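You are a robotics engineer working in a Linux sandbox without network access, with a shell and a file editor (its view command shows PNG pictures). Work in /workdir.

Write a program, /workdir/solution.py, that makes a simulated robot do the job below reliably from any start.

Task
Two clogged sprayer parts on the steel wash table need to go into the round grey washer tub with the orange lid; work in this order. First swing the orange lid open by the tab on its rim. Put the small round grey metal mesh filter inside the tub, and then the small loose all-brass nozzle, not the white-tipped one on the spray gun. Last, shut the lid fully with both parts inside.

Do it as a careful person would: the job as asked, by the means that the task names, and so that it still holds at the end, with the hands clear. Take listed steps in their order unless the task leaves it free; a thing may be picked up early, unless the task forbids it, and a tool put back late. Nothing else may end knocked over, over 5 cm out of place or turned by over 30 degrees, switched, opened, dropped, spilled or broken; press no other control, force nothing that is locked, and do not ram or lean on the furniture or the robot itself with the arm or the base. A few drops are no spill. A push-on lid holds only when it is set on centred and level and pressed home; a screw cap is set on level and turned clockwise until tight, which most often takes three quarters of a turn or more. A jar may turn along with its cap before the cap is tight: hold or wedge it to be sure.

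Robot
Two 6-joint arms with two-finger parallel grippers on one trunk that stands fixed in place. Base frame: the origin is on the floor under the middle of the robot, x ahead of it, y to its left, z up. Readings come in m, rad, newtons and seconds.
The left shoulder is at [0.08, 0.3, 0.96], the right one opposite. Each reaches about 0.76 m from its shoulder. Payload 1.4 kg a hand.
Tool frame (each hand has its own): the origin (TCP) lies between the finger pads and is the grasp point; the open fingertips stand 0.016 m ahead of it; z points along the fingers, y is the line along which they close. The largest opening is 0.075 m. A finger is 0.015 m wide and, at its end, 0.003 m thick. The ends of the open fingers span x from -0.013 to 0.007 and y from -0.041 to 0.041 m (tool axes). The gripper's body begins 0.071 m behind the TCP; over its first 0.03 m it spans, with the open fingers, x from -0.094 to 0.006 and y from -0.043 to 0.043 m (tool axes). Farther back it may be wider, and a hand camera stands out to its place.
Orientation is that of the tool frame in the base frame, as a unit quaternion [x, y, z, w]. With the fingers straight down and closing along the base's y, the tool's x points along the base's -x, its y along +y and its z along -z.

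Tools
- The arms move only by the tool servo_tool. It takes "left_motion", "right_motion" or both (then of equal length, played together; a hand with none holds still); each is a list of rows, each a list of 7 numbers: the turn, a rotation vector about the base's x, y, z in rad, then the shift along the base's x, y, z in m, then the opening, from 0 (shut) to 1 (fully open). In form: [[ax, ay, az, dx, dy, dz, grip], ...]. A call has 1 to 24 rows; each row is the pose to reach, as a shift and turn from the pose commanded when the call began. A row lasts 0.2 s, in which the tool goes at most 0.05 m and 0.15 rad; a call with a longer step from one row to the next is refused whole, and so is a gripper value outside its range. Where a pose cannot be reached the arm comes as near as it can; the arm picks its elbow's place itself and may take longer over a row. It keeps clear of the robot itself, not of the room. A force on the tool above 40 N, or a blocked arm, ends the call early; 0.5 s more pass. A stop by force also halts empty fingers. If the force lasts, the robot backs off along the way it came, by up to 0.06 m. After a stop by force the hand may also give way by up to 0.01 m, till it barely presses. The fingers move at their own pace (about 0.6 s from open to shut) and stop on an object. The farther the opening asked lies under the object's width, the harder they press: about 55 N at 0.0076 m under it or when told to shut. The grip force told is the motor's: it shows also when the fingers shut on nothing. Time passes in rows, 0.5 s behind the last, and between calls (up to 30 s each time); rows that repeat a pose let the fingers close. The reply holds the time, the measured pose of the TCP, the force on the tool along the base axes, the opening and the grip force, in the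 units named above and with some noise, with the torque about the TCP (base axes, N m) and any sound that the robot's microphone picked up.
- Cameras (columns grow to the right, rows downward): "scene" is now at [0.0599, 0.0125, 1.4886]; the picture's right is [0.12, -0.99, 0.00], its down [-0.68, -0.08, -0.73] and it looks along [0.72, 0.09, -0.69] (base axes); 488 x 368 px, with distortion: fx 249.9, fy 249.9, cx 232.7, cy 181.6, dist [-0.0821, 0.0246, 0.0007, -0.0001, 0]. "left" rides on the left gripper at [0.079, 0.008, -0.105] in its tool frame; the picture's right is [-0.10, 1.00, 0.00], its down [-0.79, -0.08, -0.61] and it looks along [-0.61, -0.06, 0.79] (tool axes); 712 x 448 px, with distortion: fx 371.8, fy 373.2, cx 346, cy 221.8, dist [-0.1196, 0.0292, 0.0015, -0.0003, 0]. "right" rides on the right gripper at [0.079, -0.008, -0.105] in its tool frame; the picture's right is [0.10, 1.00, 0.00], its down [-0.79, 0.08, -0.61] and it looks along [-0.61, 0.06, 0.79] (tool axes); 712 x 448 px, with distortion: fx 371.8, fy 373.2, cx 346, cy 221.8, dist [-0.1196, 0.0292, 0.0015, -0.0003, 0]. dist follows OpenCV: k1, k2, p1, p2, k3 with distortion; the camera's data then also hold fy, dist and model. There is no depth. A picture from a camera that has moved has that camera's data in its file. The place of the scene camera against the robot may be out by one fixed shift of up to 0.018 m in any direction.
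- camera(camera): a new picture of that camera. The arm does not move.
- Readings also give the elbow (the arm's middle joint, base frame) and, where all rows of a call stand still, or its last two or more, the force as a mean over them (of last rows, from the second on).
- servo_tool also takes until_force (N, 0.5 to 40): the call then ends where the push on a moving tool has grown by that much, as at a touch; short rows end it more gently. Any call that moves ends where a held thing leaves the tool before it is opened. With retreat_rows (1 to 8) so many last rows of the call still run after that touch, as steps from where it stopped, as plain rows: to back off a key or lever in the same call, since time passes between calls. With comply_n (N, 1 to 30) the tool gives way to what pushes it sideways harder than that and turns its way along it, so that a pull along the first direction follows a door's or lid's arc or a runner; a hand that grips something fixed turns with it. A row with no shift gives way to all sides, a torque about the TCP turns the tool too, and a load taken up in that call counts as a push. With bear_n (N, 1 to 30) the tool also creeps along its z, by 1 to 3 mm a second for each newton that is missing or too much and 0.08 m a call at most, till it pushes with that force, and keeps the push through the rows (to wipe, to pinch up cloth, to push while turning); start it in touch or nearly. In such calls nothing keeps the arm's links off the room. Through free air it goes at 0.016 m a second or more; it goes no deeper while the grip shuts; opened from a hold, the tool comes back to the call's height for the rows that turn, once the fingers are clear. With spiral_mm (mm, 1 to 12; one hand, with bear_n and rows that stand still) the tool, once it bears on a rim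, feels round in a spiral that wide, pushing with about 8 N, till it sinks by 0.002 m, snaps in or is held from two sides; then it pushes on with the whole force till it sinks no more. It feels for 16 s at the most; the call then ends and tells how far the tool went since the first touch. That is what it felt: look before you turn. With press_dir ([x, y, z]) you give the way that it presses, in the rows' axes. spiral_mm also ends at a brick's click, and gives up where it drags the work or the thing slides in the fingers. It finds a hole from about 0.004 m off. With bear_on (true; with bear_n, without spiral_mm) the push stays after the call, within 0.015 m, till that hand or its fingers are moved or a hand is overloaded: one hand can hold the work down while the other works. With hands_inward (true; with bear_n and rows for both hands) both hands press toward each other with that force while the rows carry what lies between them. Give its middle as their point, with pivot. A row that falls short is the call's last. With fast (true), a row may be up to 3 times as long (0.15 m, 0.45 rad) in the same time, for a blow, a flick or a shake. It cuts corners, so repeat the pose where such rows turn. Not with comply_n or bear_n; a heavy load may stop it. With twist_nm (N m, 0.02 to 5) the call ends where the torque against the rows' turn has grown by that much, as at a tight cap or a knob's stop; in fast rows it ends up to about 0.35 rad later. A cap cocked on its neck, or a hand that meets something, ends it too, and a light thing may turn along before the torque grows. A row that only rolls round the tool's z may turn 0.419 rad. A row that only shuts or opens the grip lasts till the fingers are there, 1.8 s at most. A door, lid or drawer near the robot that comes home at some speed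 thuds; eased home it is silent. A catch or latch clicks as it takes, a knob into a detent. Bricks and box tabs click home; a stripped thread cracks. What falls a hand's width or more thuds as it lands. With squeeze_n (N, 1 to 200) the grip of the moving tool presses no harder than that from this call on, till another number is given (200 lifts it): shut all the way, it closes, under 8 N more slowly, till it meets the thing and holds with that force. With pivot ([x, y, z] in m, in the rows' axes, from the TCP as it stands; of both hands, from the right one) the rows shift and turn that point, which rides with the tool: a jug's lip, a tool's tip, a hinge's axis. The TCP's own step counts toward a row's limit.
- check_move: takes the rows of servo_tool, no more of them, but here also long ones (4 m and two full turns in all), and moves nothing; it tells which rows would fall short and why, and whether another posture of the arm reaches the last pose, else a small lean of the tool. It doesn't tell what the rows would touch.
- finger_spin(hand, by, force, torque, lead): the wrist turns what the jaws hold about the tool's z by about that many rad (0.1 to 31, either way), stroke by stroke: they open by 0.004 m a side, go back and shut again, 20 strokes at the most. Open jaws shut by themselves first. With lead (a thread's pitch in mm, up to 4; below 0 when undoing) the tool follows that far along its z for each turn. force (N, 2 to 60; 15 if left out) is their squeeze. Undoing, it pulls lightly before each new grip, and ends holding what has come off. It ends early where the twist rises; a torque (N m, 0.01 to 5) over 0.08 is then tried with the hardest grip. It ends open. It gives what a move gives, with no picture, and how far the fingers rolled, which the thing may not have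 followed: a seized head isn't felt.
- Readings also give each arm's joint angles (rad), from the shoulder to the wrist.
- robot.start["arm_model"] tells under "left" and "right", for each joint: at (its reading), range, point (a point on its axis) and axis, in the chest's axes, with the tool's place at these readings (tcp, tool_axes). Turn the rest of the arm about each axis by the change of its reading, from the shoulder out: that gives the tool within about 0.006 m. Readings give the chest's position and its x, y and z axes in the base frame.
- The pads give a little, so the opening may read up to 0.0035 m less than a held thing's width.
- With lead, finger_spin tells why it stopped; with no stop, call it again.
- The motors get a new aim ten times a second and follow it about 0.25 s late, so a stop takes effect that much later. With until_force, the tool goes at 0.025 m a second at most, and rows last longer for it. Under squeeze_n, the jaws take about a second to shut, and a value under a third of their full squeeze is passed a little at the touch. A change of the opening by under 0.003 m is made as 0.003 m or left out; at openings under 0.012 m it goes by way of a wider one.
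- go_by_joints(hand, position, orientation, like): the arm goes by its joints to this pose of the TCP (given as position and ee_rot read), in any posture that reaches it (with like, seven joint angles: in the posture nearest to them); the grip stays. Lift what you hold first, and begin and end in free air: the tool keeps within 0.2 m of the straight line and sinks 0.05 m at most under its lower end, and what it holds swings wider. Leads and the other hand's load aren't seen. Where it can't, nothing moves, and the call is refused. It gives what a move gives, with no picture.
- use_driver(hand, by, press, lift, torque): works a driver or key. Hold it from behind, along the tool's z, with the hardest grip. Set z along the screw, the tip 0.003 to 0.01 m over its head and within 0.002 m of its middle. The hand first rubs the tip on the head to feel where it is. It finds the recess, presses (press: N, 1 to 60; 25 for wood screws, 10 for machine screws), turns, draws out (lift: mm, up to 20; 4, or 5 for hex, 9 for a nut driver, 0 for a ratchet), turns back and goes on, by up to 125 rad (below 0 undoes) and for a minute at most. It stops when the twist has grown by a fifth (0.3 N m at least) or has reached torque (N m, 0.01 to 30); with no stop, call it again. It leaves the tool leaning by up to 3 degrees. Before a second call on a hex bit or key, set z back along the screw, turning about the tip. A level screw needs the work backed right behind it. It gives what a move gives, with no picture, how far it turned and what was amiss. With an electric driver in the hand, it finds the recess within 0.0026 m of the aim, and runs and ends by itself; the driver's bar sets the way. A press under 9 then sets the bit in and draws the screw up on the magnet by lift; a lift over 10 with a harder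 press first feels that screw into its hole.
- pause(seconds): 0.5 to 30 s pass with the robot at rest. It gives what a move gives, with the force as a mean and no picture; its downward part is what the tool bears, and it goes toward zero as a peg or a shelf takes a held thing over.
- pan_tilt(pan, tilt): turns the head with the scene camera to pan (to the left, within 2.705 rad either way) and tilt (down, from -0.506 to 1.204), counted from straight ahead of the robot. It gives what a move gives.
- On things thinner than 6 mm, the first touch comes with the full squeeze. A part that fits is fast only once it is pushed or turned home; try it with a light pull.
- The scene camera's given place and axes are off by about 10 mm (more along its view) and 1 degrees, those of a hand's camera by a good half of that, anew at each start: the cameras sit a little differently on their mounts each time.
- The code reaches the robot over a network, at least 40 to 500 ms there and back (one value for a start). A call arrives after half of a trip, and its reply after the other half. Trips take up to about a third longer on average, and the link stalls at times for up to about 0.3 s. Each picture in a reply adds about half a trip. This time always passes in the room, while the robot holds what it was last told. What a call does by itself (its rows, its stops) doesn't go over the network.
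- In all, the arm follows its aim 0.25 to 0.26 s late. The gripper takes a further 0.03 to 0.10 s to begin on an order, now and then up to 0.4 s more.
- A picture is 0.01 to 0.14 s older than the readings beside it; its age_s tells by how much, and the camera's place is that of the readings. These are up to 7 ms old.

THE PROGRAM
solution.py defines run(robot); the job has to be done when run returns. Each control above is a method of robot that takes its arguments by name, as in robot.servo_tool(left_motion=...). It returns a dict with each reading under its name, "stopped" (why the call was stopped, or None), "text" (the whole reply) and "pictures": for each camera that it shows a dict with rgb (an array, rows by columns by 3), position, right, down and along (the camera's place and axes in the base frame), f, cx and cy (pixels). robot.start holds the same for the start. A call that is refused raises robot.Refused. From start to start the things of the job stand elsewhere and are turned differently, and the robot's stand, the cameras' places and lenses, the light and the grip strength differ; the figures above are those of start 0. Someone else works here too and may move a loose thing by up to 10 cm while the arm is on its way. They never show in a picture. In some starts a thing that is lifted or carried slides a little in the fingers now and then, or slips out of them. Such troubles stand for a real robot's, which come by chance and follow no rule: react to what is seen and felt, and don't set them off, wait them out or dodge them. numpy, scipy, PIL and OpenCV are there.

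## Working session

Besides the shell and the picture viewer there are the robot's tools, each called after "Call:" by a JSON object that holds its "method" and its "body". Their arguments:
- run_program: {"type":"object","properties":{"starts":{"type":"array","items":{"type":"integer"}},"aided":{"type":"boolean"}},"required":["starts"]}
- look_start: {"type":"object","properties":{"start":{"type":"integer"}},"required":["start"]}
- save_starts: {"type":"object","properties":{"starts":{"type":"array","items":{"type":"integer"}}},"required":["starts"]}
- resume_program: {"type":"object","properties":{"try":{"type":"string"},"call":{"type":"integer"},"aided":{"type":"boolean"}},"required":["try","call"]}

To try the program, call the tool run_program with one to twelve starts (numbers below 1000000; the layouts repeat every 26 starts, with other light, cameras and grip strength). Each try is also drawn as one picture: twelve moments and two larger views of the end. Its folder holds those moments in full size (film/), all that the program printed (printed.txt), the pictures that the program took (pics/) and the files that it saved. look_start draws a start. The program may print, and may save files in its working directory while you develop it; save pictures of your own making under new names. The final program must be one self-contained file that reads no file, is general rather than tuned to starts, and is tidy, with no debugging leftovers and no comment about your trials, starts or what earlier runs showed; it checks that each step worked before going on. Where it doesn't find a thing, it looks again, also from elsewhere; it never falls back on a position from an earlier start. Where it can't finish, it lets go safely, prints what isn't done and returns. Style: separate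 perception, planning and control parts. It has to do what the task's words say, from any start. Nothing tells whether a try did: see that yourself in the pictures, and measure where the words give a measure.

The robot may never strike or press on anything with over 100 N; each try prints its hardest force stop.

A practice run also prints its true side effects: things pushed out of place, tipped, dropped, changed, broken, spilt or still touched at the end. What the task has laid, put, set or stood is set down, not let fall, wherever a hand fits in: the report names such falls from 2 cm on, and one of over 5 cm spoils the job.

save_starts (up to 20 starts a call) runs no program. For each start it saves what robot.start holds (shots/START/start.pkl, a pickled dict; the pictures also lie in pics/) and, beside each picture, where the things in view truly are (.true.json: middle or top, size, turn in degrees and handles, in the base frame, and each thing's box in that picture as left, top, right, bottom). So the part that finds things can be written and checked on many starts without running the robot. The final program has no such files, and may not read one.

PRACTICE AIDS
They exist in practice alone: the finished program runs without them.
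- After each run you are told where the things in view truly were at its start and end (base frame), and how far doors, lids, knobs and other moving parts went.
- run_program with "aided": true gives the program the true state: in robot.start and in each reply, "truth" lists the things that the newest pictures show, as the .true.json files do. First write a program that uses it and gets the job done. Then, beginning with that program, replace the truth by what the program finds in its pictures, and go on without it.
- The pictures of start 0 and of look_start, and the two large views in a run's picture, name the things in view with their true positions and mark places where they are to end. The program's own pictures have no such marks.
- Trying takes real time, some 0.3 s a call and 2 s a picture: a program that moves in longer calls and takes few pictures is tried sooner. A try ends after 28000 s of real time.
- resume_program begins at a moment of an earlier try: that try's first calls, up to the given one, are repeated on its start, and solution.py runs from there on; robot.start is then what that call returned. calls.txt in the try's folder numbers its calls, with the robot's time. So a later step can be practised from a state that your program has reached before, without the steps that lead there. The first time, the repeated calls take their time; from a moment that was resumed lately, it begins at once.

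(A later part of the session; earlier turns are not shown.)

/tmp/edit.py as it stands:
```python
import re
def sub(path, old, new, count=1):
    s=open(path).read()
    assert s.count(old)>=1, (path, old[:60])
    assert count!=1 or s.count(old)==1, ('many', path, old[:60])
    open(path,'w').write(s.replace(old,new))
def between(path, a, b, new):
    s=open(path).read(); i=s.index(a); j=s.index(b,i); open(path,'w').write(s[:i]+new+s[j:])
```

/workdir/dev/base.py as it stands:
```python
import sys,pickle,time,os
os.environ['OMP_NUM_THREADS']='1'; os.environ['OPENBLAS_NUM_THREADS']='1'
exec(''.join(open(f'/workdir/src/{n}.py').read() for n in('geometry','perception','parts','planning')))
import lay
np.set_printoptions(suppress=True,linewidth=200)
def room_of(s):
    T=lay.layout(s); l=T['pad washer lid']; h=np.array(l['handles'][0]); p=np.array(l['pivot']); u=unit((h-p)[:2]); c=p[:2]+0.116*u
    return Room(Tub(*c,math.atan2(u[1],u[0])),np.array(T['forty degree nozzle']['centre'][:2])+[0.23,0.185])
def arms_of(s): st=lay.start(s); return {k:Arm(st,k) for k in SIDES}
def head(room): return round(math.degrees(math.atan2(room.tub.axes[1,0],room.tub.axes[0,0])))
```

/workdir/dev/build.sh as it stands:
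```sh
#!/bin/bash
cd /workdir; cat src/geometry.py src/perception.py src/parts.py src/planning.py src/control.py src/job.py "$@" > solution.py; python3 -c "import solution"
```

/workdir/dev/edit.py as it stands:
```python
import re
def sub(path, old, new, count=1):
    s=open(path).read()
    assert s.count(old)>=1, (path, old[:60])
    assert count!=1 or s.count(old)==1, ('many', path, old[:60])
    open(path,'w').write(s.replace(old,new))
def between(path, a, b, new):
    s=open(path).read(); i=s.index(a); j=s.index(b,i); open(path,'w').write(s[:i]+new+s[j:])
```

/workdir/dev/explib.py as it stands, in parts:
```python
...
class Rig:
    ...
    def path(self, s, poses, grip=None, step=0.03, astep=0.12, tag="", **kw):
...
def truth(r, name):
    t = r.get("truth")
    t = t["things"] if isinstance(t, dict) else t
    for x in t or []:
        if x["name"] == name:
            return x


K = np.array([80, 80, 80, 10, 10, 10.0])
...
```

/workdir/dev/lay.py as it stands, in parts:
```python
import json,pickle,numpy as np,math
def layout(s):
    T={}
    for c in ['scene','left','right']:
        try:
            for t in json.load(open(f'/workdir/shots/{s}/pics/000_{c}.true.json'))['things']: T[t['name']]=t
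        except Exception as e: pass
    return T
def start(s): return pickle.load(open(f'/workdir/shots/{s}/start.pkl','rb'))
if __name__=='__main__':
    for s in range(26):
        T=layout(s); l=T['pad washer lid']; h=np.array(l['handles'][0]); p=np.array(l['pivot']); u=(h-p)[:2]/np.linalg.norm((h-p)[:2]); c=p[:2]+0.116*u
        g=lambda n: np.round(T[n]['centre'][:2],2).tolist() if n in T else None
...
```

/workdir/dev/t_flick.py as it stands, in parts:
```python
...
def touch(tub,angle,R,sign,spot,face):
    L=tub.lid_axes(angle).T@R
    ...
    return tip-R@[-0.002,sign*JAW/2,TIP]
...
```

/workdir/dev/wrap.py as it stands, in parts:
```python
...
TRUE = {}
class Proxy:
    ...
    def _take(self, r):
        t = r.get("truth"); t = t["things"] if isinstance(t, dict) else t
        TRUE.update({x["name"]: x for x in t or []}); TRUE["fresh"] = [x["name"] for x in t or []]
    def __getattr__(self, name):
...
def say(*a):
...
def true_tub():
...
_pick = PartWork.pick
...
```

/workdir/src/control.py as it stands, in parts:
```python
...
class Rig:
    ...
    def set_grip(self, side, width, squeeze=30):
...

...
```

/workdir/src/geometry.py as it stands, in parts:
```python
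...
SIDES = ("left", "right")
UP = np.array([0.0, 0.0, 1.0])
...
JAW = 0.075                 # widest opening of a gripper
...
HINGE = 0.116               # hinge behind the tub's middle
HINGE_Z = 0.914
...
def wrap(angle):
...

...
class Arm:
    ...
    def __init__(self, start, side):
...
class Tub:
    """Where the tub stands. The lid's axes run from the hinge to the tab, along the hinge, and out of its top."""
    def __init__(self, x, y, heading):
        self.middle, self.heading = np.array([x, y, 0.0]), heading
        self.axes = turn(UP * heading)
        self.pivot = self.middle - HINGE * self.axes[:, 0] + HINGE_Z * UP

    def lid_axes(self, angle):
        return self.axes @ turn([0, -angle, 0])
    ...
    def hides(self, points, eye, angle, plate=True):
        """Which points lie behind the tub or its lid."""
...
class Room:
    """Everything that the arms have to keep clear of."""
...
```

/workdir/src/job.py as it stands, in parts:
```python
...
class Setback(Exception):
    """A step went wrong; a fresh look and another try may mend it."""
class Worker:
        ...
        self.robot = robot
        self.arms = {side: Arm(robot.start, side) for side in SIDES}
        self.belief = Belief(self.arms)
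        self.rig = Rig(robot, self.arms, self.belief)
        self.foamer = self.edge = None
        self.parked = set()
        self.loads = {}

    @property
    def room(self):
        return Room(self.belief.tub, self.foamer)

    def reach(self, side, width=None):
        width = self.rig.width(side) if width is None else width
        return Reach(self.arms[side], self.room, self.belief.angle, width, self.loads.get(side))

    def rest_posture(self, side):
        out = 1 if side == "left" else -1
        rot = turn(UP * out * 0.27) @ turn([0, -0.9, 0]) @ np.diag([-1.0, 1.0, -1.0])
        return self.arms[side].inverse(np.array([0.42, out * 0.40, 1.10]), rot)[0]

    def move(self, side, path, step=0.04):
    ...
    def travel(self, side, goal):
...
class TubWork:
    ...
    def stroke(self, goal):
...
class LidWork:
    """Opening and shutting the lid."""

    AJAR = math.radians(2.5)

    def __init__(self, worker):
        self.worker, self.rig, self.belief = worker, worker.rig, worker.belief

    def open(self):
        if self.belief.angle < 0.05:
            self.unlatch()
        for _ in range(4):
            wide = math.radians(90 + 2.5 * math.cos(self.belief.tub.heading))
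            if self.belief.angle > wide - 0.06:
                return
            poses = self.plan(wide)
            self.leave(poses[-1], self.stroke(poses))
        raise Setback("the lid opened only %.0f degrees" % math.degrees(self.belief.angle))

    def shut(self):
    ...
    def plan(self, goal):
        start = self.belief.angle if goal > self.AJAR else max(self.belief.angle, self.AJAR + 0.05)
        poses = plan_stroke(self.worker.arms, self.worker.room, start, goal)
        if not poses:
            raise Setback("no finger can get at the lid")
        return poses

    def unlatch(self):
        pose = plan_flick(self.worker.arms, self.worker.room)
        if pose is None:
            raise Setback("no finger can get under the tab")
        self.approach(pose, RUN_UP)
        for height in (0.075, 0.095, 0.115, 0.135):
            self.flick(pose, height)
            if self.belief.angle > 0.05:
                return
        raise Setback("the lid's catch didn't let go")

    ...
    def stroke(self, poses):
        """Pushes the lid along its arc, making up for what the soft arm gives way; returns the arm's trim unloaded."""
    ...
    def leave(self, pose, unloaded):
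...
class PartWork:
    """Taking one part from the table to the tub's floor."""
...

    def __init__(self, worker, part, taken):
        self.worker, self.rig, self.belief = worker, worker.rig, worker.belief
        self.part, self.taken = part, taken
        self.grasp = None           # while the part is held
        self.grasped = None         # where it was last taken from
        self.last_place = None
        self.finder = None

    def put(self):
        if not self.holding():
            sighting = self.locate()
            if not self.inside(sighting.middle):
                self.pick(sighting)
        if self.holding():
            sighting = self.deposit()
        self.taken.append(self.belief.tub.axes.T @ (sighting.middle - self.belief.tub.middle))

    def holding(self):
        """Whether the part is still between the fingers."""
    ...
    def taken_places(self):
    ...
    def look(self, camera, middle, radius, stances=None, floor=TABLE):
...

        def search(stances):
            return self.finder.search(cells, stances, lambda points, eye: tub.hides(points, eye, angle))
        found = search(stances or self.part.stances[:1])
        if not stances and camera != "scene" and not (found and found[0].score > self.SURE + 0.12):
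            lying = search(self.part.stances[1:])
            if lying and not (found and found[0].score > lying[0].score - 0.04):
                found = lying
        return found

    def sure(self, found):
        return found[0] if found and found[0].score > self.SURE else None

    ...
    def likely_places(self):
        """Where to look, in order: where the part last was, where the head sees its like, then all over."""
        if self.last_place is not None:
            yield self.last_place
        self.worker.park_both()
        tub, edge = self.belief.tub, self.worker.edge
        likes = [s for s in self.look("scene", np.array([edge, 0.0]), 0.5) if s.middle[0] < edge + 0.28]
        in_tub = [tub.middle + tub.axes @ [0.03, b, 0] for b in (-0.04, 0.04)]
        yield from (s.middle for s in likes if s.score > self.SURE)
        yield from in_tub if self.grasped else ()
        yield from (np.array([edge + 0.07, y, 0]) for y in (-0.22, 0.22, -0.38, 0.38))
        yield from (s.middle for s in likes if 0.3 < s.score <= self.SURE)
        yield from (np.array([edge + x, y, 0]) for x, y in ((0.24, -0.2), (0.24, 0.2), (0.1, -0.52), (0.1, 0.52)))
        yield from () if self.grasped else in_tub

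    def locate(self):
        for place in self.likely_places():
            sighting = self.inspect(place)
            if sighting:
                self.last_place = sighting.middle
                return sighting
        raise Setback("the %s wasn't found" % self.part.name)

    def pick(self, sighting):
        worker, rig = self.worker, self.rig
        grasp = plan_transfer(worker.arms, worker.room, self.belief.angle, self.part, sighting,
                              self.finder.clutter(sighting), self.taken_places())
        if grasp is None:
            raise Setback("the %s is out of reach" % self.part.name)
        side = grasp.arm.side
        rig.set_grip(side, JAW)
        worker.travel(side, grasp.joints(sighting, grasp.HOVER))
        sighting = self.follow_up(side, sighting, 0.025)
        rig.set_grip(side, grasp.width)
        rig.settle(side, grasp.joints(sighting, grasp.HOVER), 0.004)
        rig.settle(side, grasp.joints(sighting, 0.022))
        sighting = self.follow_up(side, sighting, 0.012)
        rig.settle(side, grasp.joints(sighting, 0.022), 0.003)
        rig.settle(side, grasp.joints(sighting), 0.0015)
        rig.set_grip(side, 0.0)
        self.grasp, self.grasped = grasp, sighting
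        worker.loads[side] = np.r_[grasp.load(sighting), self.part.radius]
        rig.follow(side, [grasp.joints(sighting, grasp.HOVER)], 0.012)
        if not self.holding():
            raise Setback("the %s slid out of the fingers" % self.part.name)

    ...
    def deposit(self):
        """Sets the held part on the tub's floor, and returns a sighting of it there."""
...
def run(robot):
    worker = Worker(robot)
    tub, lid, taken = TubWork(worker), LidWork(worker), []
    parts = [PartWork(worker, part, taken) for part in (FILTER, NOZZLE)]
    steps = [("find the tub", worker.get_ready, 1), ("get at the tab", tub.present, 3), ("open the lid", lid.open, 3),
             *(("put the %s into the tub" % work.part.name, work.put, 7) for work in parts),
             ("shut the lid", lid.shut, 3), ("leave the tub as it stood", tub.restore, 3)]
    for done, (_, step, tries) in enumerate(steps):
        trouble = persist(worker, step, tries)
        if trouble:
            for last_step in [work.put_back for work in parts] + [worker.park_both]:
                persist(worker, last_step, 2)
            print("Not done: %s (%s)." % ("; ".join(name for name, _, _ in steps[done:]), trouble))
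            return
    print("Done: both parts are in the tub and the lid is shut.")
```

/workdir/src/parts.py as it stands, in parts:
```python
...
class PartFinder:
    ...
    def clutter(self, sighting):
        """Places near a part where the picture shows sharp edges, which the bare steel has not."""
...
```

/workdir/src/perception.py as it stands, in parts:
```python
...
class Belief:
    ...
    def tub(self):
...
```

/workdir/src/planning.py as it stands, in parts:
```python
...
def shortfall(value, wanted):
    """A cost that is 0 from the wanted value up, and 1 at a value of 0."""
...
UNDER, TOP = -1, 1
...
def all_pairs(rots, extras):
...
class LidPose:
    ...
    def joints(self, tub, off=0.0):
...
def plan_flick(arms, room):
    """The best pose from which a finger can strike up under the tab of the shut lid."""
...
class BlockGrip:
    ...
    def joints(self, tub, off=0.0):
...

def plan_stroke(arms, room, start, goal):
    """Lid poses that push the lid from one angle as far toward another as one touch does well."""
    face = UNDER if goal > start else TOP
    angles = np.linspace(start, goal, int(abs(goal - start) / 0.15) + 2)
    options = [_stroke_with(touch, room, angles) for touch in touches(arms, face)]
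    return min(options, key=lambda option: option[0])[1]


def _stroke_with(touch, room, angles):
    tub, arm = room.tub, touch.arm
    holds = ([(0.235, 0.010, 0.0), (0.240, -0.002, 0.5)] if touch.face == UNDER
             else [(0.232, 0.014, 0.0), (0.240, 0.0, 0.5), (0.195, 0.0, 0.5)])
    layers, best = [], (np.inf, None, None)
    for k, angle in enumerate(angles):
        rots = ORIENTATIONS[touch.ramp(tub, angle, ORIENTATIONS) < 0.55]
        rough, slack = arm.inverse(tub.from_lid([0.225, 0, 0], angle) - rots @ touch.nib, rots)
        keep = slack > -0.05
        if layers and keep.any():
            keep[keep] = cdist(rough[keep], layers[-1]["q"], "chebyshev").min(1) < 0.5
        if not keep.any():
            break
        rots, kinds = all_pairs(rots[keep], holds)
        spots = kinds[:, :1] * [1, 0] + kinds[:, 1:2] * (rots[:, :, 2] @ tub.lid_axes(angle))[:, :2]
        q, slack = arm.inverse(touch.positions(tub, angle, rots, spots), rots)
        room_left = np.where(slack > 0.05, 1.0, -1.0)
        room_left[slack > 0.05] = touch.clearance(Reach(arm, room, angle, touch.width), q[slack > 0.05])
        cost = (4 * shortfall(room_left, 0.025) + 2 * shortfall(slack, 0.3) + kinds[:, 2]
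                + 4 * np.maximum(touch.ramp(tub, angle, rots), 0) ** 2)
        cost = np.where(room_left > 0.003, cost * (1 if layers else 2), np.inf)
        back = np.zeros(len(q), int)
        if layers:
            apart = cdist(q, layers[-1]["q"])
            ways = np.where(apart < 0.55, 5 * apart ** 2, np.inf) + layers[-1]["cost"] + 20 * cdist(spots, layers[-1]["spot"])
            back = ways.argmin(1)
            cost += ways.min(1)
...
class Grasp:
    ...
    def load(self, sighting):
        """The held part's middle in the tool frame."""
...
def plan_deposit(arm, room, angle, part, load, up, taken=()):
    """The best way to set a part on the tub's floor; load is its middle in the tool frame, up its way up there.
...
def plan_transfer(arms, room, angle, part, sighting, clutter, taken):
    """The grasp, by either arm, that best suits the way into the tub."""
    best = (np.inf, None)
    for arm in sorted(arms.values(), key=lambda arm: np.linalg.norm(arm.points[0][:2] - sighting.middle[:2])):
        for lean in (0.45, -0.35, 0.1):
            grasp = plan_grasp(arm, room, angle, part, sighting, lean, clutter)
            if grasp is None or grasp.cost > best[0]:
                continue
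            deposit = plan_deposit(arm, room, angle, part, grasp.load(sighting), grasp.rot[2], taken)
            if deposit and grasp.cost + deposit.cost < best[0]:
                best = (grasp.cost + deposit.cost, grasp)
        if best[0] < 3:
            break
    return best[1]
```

```bash
cd /workdir/dev && cat > t_half.py <<'EOF'
from base import *
for s in map(int,sys.argv[1:]):
    r=room_of(s); arms=arms_of(s); tub=r.tub
    if abs(tub.heading)<1.05: tub=Tub(*tub.middle[:2],math.radians(80 if tub.middle[1]<0.015 else -80))
    room=Room(tub,r.foamer); out='%2d %4.0f '%(s,tub.heading*57.3)
    f=lambda P: '%s%2d c%4.1f >%2.0f'%(P[0].touch.arm.side[0],P[0].touch.finger,P[-1].cost,P[-1].angle*57.3) if P else 'none        '
    out+='lower '+f(plan_stroke(arms,room,math.radians(91),math.radians(55)))
    for side in SIDES: out+=' | '+f(plan_stroke({side:arms[side]},room,math.radians(55),math.radians(90)))
    print(out,flush=True)
EOF
(time python3 t_half.py 0 1 2 3 4 5 6 7 8 9 10 11 12 > /tmp/a.txt & python3 t_half.py 13 14 15 16 17 18 19 20 21 22 23 24 25 > /tmp/b.txt; wait) 2>&1 | grep real; cat /tmp/a.txt /tmp/b.txt
```

```text
real	0m49.429s
 0 -178 lower l 1 c17.9 >55 | l-1 c 1.0 >90 | r 1 c 1.0 >90
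 1  -80 lower l 1 c 0.4 >55 | l-1 c 4.8 >90 | r-1 c 0.5 >90
 2  -80 lower l 1 c 0.4 >55 | l-1 c 5.1 >90 | r-1 c 0.5 >90
 3  100 lower r-1 c 0.4 >55 | l 1 c 0.7 >90 | r 1 c 0.8 >90
 4   80 lower r-1 c 0.4 >55 | l 1 c 0.5 >90 | r 1 c 4.3 >90
 5   93 lower r-1 c 0.4 >55 | l 1 c 0.5 >90 | r 1 c 3.5 >90
 6 -151 lower l 1 c 6.8 >55 | l-1 c 0.5 >90 | r 1 c 1.1 >90
 7  -92 lower l 1 c 0.4 >55 | l-1 c 1.6 >90 | r-1 c 0.6 >90
 8  -80 lower l-1 c 0.6 >55 | l-1 c 3.2 >90 | r-1 c 0.8 >90
 9  -78 lower l-1 c 0.4 >55 | l-1 c 6.1 >90 | r-1 c 0.4 >90
10   80 lower r-1 c 0.4 >55 | l 1 c 0.3 >90 | r 1 c 6.6 >90
11   80 lower r 1 c 0.4 >55 | l 1 c 0.4 >90 | r 1 c 4.7 >90
12   80 lower r-1 c 0.4 >55 | l 1 c 0.4 >90 | r 1 c 5.5 >90
13  -90 lower l-1 c 0.4 >55 | l-1 c 2.2 >90 | r-1 c 0.5 >90
14   94 lower r-1 c 0.3 >55 | l 1 c 0.6 >90 | r 1 c 1.2 >90
15 -172 lower l 1 c12.7 >55 | l-1 c 0.8 >90 | r 1 c 0.9 >90
16 -106 lower l 1 c 0.5 >55 | l-1 c 0.8 >90 | r-1 c 0.7 >90
17 -168 lower none         | l 1 c 1.2 >90 | r 1 c 1.2 >90
18  180 lower r-1 c11.7 >55 | l-1 c 0.8 >90 | r 1 c 0.8 >90
19  -80 lower l 1 c 0.4 >55 | l-1 c 3.4 >90 | r-1 c 0.5 >90
20  176 lower r-1 c11.5 >55 | l-1 c 0.9 >90 | r 1 c 0.8 >90
21   96 lower r-1 c 0.4 >55 | l 1 c 0.6 >90 | r 1 c 1.5 >90
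22   99 lower r 1 c 0.4 >55 | l 1 c 0.6 >90 | r 1 c 1.5 >90
23  -97 lower l 1 c 0.3 >55 | l-1 c 1.4 >90 | r-1 c 0.5 >90
24   79 lower r 1 c 0.5 >55 | l 1 c 0.3 >90 | r 1 c 8.1 >90
25  176 lower r-1 c11.3 >55 | l-1 c 0.9 >90 | r 1 c 0.8 >90
```

```bash
cd /workdir && grep -E "plan_stroke|!|SETBACK|miss" runs/015_start17/notes.txt runs/014_start0/notes.txt runs/015_start4/notes.txt | cut -c6-230
```

```text
015_start17/notes.txt: 34 plan_stroke left-1 cost 4.2 5>88 (3s)
015_start17/notes.txt:131 plan_stroke left1 cost 16.4 87>3 (1s)
015_start17/notes.txt:143 settle miss 4.2 (0s)
015_start17/notes.txt:156    ! ['heard: click', 'stopped in row 8 (left hand): the force on the tool passed its limit at 40 N (the readings are from after the stop); the commanded pose is now the mea', 'stopped in row 8 (left
014_start0/notes.txt: 33 plan_stroke right-1 cost 4.6 9>88 (5s)
014_start0/notes.txt:126 settle miss 13.6 (0s)
014_start0/notes.txt:130 plan_stroke left1 cost 16.7 88>3 (2s)
014_start0/notes.txt:142 settle miss 26.8 (0s)
014_start0/notes.txt:155    ! ['heard: click', 'stopped in row 7 (left hand): the force on the tool passed its limit at 40 N (the readings are from after the stop); the commanded pose is now the mea', 'stopped in row 7 (left 
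015_start4/notes.txt: 67 plan_stroke left1 cost 2.7 11>90 (3s)
015_start4/notes.txt:106 SETBACK the mesh filter is not where it was
015_start4/notes.txt:177 plan_stroke right-1 cost 1.4 91>3 (5s)
015_start4/notes.txt:202    ! ['heard: click']
```

```bash
cd /workdir && cat dev/trace.py; sed -n '/plan_stroke left1/,$p' runs/014_start0/notes.txt | cut -c1-200; python3 dev/trace.py 014_start0 131 158 left 1
```

```text
"""trace run a b side: nib position in tub axes (believed), forces, per call"""
import sys; sys.path.insert(0,'/workdir/dev')
from base import *
def trace(run,a,b,side,nib=(0,0,0)):
    L=pickle.load(open(f'/workdir/runs/{run}/log.pkl','rb')); st=L[0]['reply']; arms={k:Arm(st,k) for k in SIDES}; B=Belief(arms); arm=arms[side]
    for e in L:
        if e['name']=='lid': B.mean=e['after']
        if a<=e.get('n',-1)<=b and e['name']=='servo_tool' and side+'_motion' in e['kw']:
            r=e['reply']; q=B.true_joints(side,np.array(r[side+'_joint angles'])[Arm.JOINTS]); pos,rot=arm.forward(q); t=B.tub
            rows=np.array(e['kw'][side+'_motion'])
            print(e['n'],len(rows),'F' if e['kw'].get('fast') else ' ','d',(rows[-1,3:6]*1000).round(),'nib',(t.to_lid(pos+rot@(NIB+nib),B.angle)*1000).round(),'F',np.round(r[side+'_wrist_force']),'q',q.round(2),'z',(t.axes.T@rot[:,2]).round(2),'y',(t.axes.T@rot[:,1]).round(2), 'SHORT' if 'short' in r['text'] else '')
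if __name__=='__main__':
    trace(sys.argv[1],int(sys.argv[2]),int(sys.argv[3]),sys.argv[4],[0,float(sys.argv[5])*JAW/2,0])
130 plan_stroke left1 cost 16.7 88>3 (2s)
131 route left legs 3 clear 31 (1s)
133    lid left True [32 39  1 17] angle 88.1+-0.7 true [   0.575   -0.029 -177.722   87.506] err [-1.  -0.6  0.4]
137    lid left False [ 4 51 10 15] angle 88.1+-0.7 true [   0.575   -0.029 -177.722   87.506] err [-1.  -0.6  0.4]
138    lid scene True [60 60  0  3] angle 88.1+-0.7 true [   0.575   -0.029 -177.722   87.506] err [-0.6 -0.9  0.5]
142 settle miss 26.8 (0s)
155    ! ['heard: click', 'stopped in row 7 (left hand): the force on the tool passed its limit at 40 N (the readings are from after the stop); the commanded pose is now the mea', 'stopped in row 7 (l
157    lid left True [49 53  2 46] angle -0.4+-0.6 true [   0.575   -0.029 -177.722   -0.   ] err [-0.3 -3.6  0.7]
159    lid scene True [115 115   2   5] angle -0.1+-0.8 true [   0.575   -0.029 -177.722   -0.   ] err [0.7 0.9 0. ]
131 1   d [0. 0. 0.] nib [ 33. -34. -97.] F [ 0. -0. -0.] q [ 0.67  0.92  0.76  0.94  1.82 -0.86] z [-0.52  0.13 -0.85] y [-0.85 -0.09  0.51] 
132 21   d [106.  75. 232.] nib [278. -94.  18.] F [-1. -1.  2.] q [ 0.15  0.77  0.81 -0.09  0.57 -0.2 ] z [-0.36  0.93  0.05] y [-0.89 -0.36  0.27] 
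134 4   d [  9. -49. -10.] nib [262. -49.  26.] F [ 3. -0.  1.] q [ 0.23  0.91  0.62 -0.03  0.64 -0.2 ] z [-0.35  0.94  0.05] y [-0.9  -0.35  0.26] 
135 1   d [ 1. -1. -5.] nib [259. -48.  27.] F [3. 1. 3.] q [ 0.23  0.91  0.63 -0.05  0.64 -0.2 ] z [-0.35  0.94  0.05] y [-0.9  -0.35  0.26] 
136 5   d [  6. -47. -16.] nib [243.  -2.  29.] F [ 6. -1.  1.] q [ 0.31  1.07  0.39  0.04  0.72 -0.21] z [-0.35  0.93  0.05] y [-0.9  -0.35  0.26] 
139 1   d [ 0.  0. -0.] nib [241.  -1.  30.] F [-3.  2. -0.] q [ 0.31  1.08  0.36  0.06  0.72 -0.21] z [-0.35  0.93  0.04] y [-0.9  -0.35  0.26] 
140 2   d [  2.  -1. -16.] nib [230.   0.  33.] F [-6.  2.  0.] q [ 0.31  1.12  0.32  0.08  0.73 -0.22] z [-0.36  0.93  0.03] y [-0.9  -0.35  0.25] 
141 1   d [-2.  0. -6.] nib [211.   1.  32.] F [-8.  2. -0.] q [ 0.31  1.11  0.36  0.11  0.73 -0.22] z [-0.36  0.93 -0.01] y [-0.91 -0.35  0.21] 
142 1   d [-1.  0. -1.] nib [211.   1.  33.] F [ 2. -0.  1.] q [ 0.31  1.11  0.37  0.1   0.73 -0.22] z [-0.36  0.93 -0.  ] y [-0.91 -0.35  0.21] 
143 5   d [-50.   1.   4.] nib [199.   0.  -8.] F [ 7. -2.  0.] q [ 0.33  0.88  0.7   0.19  0.68 -0.36] z [-0.29  0.95 -0.13] y [-0.95 -0.26  0.19] 
144 5   d [-47.   3.  17.] nib [223.  -0. -56.] F [ 9. -3.  2.] q [ 0.34  0.74  0.78  0.4   0.62 -0.53] z [-0.2   0.96 -0.2 ] y [-0.96 -0.15  0.23] 
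145 7   d [-35.  -4.   3.] nib [218.  -3. -91.] F [ 8. -2.  3.] q [ 0.36  0.6   1.    0.32  0.63 -0.27] z [-0.19  0.96 -0.2 ] y [-0.98 -0.2  -0.01] 
146 4   d [-32.  -0. -13.] nib [ 205.   -2. -125.] F [ 6. -2.  2.] q [ 0.38  0.57  0.98  0.56  0.62 -0.45] z [-0.11  0.95 -0.3 ] y [-0.99 -0.12 -0.  ] 
147 4   d [-27.  -0. -19.] nib [ 190.    0. -157.] F [ 6. -0.  2.] q [ 0.42  0.57  0.93  0.81  0.63 -0.64] z [-0.03  0.92 -0.4 ] y [-1.   -0.03  0.01] 
148 9   d [-12. -10. -45.] nib [ 152.   15. -175.] F [10. -3.  4.] q [ 0.52  0.56  0.99  0.91  0.87 -0.93] z [-0.05  0.81 -0.59] y [-0.98  0.08  0.2 ] 
149 5   d [-17.   5. -26.] nib [ 131.   10. -194.] F [ 2. -0.  2.] q [ 0.56  0.6   0.92  1.09  0.95 -1.06] z [-0.    0.71 -0.7 ] y [-0.96  0.19  0.2 ] 
150 7   d [-16.  -2. -27.] nib [  89.   12. -212.] F [ 7. -2.  3.] q [ 0.54  0.6   1.07  1.    0.82 -0.94] z [ 0.1   0.75 -0.65] y [-0.99  0.14  0.  ] 
151 5   d [-10.   3. -28.] nib [  67.    7. -224.] F [-1.  1.  0.] q [ 0.57  0.67  0.99  1.16  0.91 -1.04] z [ 0.15  0.65 -0.74] y [-0.98  0.21 -0.01] 
152 6   d [ -6.  -3. -29.] nib [  37.   11. -233.] F [-10.   4.  -2.] q [ 0.55  0.74  0.99  1.15  0.79 -0.97] z [ 0.24  0.69 -0.68] y [-0.97  0.18 -0.17] 
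153 7   d [ 0. -0.  3.] nib [  35.   13. -233.] F [-4.  1. -0.] q [ 0.55  0.73  1.01  1.12  0.78 -0.96] z [ 0.24  0.7  -0.68] y [-0.97  0.17 -0.17] 
154 9   d [0. 0. 0.] nib [  36.   13. -232.] F [-5.  2. -0.] q [ 0.55  0.74  1.    1.13  0.78 -0.97] z [ 0.24  0.69 -0.68] y [-0.97  0.18 -0.17] 
155 11   d [0. 0. 0.] nib [  27.   10. -233.] F [-0.  0.  0.] q [ 0.54  0.75  1.01  1.13  0.79 -0.98] z [ 0.25  0.68 -0.69] y [-0.97  0.17 -0.18] 
156 7   d [-1. 18. 50.] nib [  63.  -18. -237.] F [-5.  1. -2.] q [ 0.51  0.86  0.64  1.53  0.8  -0.99] z [ 0.3   0.63 -0.72] y [-0.95  0.13 -0.28] 
158 16   d [ -3. 407.  99.] nib [ 243. -483.  172.] F [ 1. -1. -0.] q [-0.29 -0.16  1.72  0.73  1.55  0.  ] z [-0.74 -0.16 -0.65] y [ 0.23 -0.97 -0.01] 
```

```bash
cd /workdir && python3 - <<'EOF'
import sys; sys.path.insert(0,'dev')
from edit import *
P='src/planning.py'
sub(P,'''    holds = ([(0.235, 0.010, 0.0), (0.240, -0.002, 0.5)] if touch.face == UNDER
             else [(0.232, 0.014, 0.0), (0.240, 0.0, 0.5), (0.195, 0.0, 0.5)])
''','''    holds = HOLDS[touch.face]
''')
sub(P,'''        spots = kinds[:, :1] * [1, 0] + kinds[:, 1:2] * (rots[:, :, 2] @ tub.lid_axes(angle))[:, :2]
''','''        spots = kinds[:, :2] + kinds[:, 2:3] * (rots[:, :, 2] @ tub.lid_axes(angle))[:, :2]
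''')
sub(P,"shortfall(slack, 0.3) + kinds[:, 2]","shortfall(slack, 0.3) + kinds[:, 3]")
sub(P,'''def plan_stroke(arms''','''HOLDS = {       # where a finger may push the lid: the spot, how far its end reaches past that, and a cost
    UNDER: [(0.235, 0, 0.010, 0.0), (0.240, 0, -0.002, 0.5)],
    TOP: [(0.232, 0, 0.014, 0.0), (0.240, 0, 0.0, 0.5), (0.195, 0, 0.0, 0.5),
          (0.185, 0.06, 0.005, 0.8), (0.185, -0.06, 0.005, 0.8), (0.15, 0.085, 0.005, 1.2), (0.15, -0.085, 0.005, 1.2)]}


def plan_stroke(arms''')
EOF
cd dev; cat > t_shut.py <<'EOF'
from base import *
full=list(HOLDS[TOP])
for s in map(int,sys.argv[1:]):
    r=room_of(s); arms=arms_of(s)
    for a in (88,93):
      for n in (3,7):
        HOLDS[TOP]=full[:n]; t=time.time()
        P=plan_stroke(arms,r,math.radians(a),math.radians(2.5))
        print(s,a,n,'%s%2d c%4.1f >%2.0f'%(P[0].touch.arm.side[0],P[0].touch.finger,P[-1].cost,P[-1].angle*57.3) if P else 'none','%.0fs'%(time.time()-t),' '.join('%.0f/%.0f:%.0f'%(*(p.spot*1000),p.cost) for p in P[:5]),'bend %.2f'%P[0].joints(r.tub)[2] if P else '',flush=True)
EOF
(time python3 t_shut.py 0 15 18 > /tmp/a.txt & python3 t_shut.py 17 20 25 > /tmp/b.txt; wait) 2>&1 | grep real; cat /tmp/a.txt /tmp/b.txt
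```

```text
real	0m39.458s
0 88 3 r-1 c17.0 > 3 1s 240/0:6 240/0:8 240/0:10 240/0:11 240/0:13 bend 0.68
0 88 7 r-1 c17.0 > 3 4s 240/0:6 240/0:8 240/0:10 240/0:11 240/0:13 bend 0.68
0 93 3 r-1 c24.9 > 3 1s 240/0:10 240/0:13 240/0:16 240/0:18 240/0:19 bend 0.54
0 93 7 l 1 c22.1 > 3 2s 150/-80:6 150/-80:9 240/0:14 240/0:16 240/0:17 bend 0.91
15 88 3 l 1 c13.4 > 3 1s 240/0:4 240/0:6 240/0:7 240/0:9 240/0:10 bend 0.86
15 88 7 l 1 c13.4 > 3 5s 240/0:4 240/0:6 240/0:7 240/0:9 240/0:10 bend 0.86
15 93 3 l 1 c18.0 > 3 1s 240/0:6 240/0:8 240/0:11 240/0:12 240/0:14 bend 0.60
15 93 7 l 1 c17.9 > 3 6s 185/-55:5 240/0:8 240/0:10 240/0:13 240/0:14 bend 0.94
18 88 3 r-1 c13.4 > 3 2s 240/0:3 240/0:6 240/0:7 240/0:9 240/0:11 bend 0.90
18 88 7 r-1 c13.4 > 3 7s 240/0:3 240/0:6 240/0:7 240/0:9 240/0:11 bend 0.90
18 93 3 r-1 c16.0 > 3 1s 240/0:4 240/0:6 240/0:8 240/0:10 240/0:12 bend 0.93
18 93 7 r-1 c16.0 > 3 8s 240/0:4 240/0:6 240/0:8 240/0:10 240/0:12 bend 0.93
17 88 3 l 1 c19.3 > 3 1s 240/0:9 240/0:11 240/0:13 240/0:14 240/0:15 bend 0.47
17 88 7 l 1 c18.0 > 3 2s 150/-80:5 185/-55:8 240/0:11 240/0:13 240/0:14 bend 1.01
17 93 3 none 0s  
17 93 7 l 1 c21.3 > 3 1s 185/-55:7 185/-55:9 240/0:12 240/0:15 240/0:16 bend 0.84
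20 88 3 r-1 c12.6 > 3 2s 240/0:4 240/0:5 240/0:7 240/0:8 240/0:10 bend 0.77
20 88 7 r-1 c12.6 > 3 7s 240/0:4 240/0:5 240/0:7 240/0:8 240/0:10 bend 0.77
20 93 3 r-1 c15.7 > 3 1s 240/0:5 240/0:7 240/0:9 240/0:10 240/0:12 bend 0.66
20 93 7 r-1 c15.7 > 3 8s 240/0:5 240/0:7 240/0:9 240/0:10 240/0:12 bend 0.66
25 88 3 r-1 c12.6 > 3 2s 240/0:4 240/0:5 240/0:7 240/0:8 240/0:10 bend 0.87
25 88 7 r-1 c12.6 > 3 7s 240/0:4 240/0:5 240/0:7 240/0:8 240/0:10 bend 0.87
25 93 3 r-1 c15.3 > 3 1s 240/0:5 240/0:7 240/0:8 240/0:10 240/0:11 bend 0.78
25 93 7 r-1 c15.3 > 3 6s 240/0:5 240/0:7 240/0:8 240/0:10 240/0:11 bend 0.78
```

```bash
cd /workdir && python3 - <<'EOF'
import sys; sys.path.insert(0,'dev')
from edit import *
P='src/planning.py'; J='src/job.py'
between(P,'HOLDS = {','def plan_stroke(arms','''# Where a finger may push the lid: the spot, how far the finger's end reaches past it, and a cost.
HOLDS = {UNDER: [(0.235, 0, 0.010, 0.0), (0.240, 0, -0.002, 0.5)],
         TOP: [(0.232, 0, 0.014, 0.0), (0.240, 0, 0.0, 0.5), (0.195, 0, 0.0, 0.5)]}
RIM_HOLDS = [(0.185, 0.06, 0.005, 0.8), (0.185, -0.06, 0.005, 0.8), (0.15, 0.085, 0.005, 1.2), (0.15, -0.085, 0.005, 1.2)]


''')
sub(P,'''    holds = HOLDS[touch.face]
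''','')
sub(P,'''        rots, kinds = all_pairs(rots[keep], holds)
''','''        rots, kinds = all_pairs(rots[keep], HOLDS[touch.face] + (RIM_HOLDS if touch.face == TOP and angle > 1.2 else []))
''')
sub(P,'''    """The grasp, by either arm, that best suits the way into the tub."""
''','''    """The grasp, by either arm and with the lid at this angle, that best suits the way into the open tub."""
''')
sub(P,"deposit = plan_deposit(arm, room, angle, part, grasp.load(sighting), grasp.rot[2], taken)","deposit = plan_deposit(arm, room, room.tub.wide, part, grasp.load(sighting), grasp.rot[2], taken)")
sub('src/geometry.py','''        self.pivot = self.middle - HINGE * self.axes[:, 0] + HINGE_Z * UP
''','''        self.pivot = self.middle - HINGE * self.axes[:, 0] + HINGE_Z * UP
        self.wide = math.radians(90 + 2.5 * math.cos(heading))     # how far the lid is to open and stay in reach
''')
sub(J,'''    AJAR = math.radians(2.5)
''','''    AJAR = math.radians(2.5)
    HALF = math.radians(55)
''')
sub(J,'''            wide = math.radians(90 + 2.5 * math.cos(self.belief.tub.heading))
            if self.belief.angle > wide - 0.06:
                return
            poses = self.plan(wide)
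            self.leave(poses[-1], self.stroke(poses))
        raise Setback("the lid opened only %.0f degrees" % math.degrees(self.belief.angle))
''','''            if self.belief.angle > self.belief.tub.wide - 0.06:
                return
            self.swing(self.belief.tub.wide)
        raise Setback("the lid opened only %.0f degrees" % math.degrees(self.belief.angle))

    def swing(self, goal):
        poses = self.plan(goal)
        self.leave(poses[-1], self.stroke(poses))
''')
sub(J,'''        poses = plan_stroke(self.worker.arms, self.worker.room, start, goal)
''','''        poses = plan_stroke(self.worker.free_arms, self.worker.room, start, goal)
''')
sub(J,"plan_flick(self.worker.arms,","plan_flick(self.worker.free_arms,")
sub(J,'''    def reach(self, side, width=None):
''','''    @property
    def free_arms(self):
        return {side: arm for side, arm in self.arms.items() if side not in self.loads}

    def reach(self, side, width=None):
''')
sub(J,'''    def __init__(self, worker, part, taken):
        self.worker, self.rig, self.belief = worker, worker.rig, worker.belief
        self.part, self.taken = part, taken
''','''    def __init__(self, worker, lid, part, taken):
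        self.worker, self.rig, self.belief = worker, worker.rig, worker.belief
        self.lid, self.part, self.taken = lid, part, taken
        self.may_lie = False        # whether it may have toppled
''')
sub(J,"PartWork(worker, part, taken)","PartWork(worker, lid, part, taken)")
sub(J,'''                self.pick(sighting)
        if self.holding():
            sighting = self.deposit()
''','''                self.pick(*self.get_at(sighting))
        if self.holding():
            if self.belief.angle < self.belief.tub.wide - 0.15:
                self.lid.open()
            sighting = self.deposit()
''')
between(J,'''        def search(stances):
            return self.finder''','''    def sure(self''','''        def search(stances):
            found = self.finder.search(cells, stances, lambda points, eye: tub.hides(points, eye, angle))
            return [sighting for sighting in found if sighting.middle[0] > self.worker.edge]
        found = search(stances or self.part.stances[:1])
        if self.may_lie and not stances and camera != "scene" and not (found and found[0].score > self.SURE + 0.12):
            lying = search(self.part.stances[1:])
            if lying and not (found and found[0].score > lying[0].score - 0.04):
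                found = lying
        return found

''')
sub(J,'''        yield from (s.middle for s in likes if s.score > self.SURE)
''','''        yield from (s.middle for s in likes if s.score > 0.4)
''')
sub(J,"if 0.3 < s.score <= self.SURE)","if 0.3 < s.score <= 0.4)")
sub(J,'''                return sighting
        raise Setback("the %s wasn't found" % self.part.name)
''','''                return sighting
        self.may_lie = True
        raise Setback("the %s wasn't found" % self.part.name)
''')
between(J,'''    def pick(self, sighting):''','''        side = grasp.arm.side
        rig.set_grip(side, JAW)
        worker.travel(side, grasp.joints(sighting, grasp.HOVER))''','''    def get_at(self, sighting):
        """A grasp and the sighting that it is for. The lid is lowered for a part that stands behind its hinge."""
        def plan(angle):
            return plan_transfer(self.worker.arms, self.worker.room, angle, self.part, sighting,
                                 self.finder.clutter(sighting), self.taken_places())
        grasp = plan(self.belief.angle)
        cost = grasp.cost if grasp else np.inf
        if cost > 3 and self.belief.angle > self.lid.HALF + 0.2:
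            easier = plan(self.lid.HALF)
            if easier and easier.cost < cost - 2:
                self.lid.swing(self.lid.HALF)
                return self.get_at(self.locate())
        if grasp is None:
            raise Setback("the %s is out of reach" % self.part.name)
        return grasp, sighting

    def pick(self, grasp, sighting):
        worker, rig = self.worker, self.rig
''')
sub(J,'''        self.grasp, self.grasped = grasp, sighting
''','''        self.grasp, self.grasped, self.may_lie = grasp, sighting, True
''')
W='dev/wrap.py'
sub(W,'''def pick(self, sighting):
    _pick(self, sighting);''','''def pick(self, grasp, sighting):
    _pick(self, grasp, sighting);''')
sub(W,'''        TRUE.update({x["name"]: x for x in t or []});''','''        for x in t or []:
            o = TRUE.get(x["name"])
            if o and x["name"] in ("foam cannon mesh filter", "clogged brass nozzle", "pad washer") and np.linalg.norm(np.subtract(o["centre"], x["centre"])) > 0.015 and x["centre"][2] < 0.86:
                say("MOVED", x["name"], o["centre"], "->", x["centre"], "tilt", x.get("tilt"), "from tub %.3f" % np.linalg.norm(x["centre"][:2] - true_tub()[:2]))
        TRUE.update({x["name"]: x for x in t or []});''')
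EOF
grep -n "def deposit" -A8 src/job.py; dev/build.sh dev/wrap.py
```

```text
496:    def deposit(self):
497-        """Sets the held part on the tub's floor, and returns a sighting of it there."""
498-        worker, rig, side = self.worker, self.rig, self.grasp.arm.side
499-        load = worker.loads[side][:3]
500-        deposit = plan_deposit(self.grasp.arm, worker.room, self.belief.angle, self.part, load, self.grasp.rot[2],
501-                               self.taken_places())
502-        if deposit is None:
503-            raise Setback("the hand doesn't fit into the tub")
504-        way = deposit.STEPS[::-1]
```

```bash
cd /workdir && python3 - <<'EOF'
import sys; sys.path.insert(0,'dev')
from edit import *
J='src/job.py'
sub(J,"self.pick(*self.get_at(sighting))","self.pick(self.get_at(sighting), sighting)")
sub(J,'''"""A grasp and the sighting that it is for. The lid is lowered for a part that stands behind its hinge."""''','''"""Plans the grasp. For a part that stands behind the hinge, the lid is lowered and a new try is called for."""''')
sub(J,'''                return self.get_at(self.locate())
''','''                raise Setback("the lid was in the way of the %s" % self.part.name)
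''')
sub(J,"        return grasp, sighting\n","        return grasp\n")
sub(J,"work.put, 7)","work.put, 9)")
EOF
dev/build.sh dev/wrap.py
```

```text
(no output)
```

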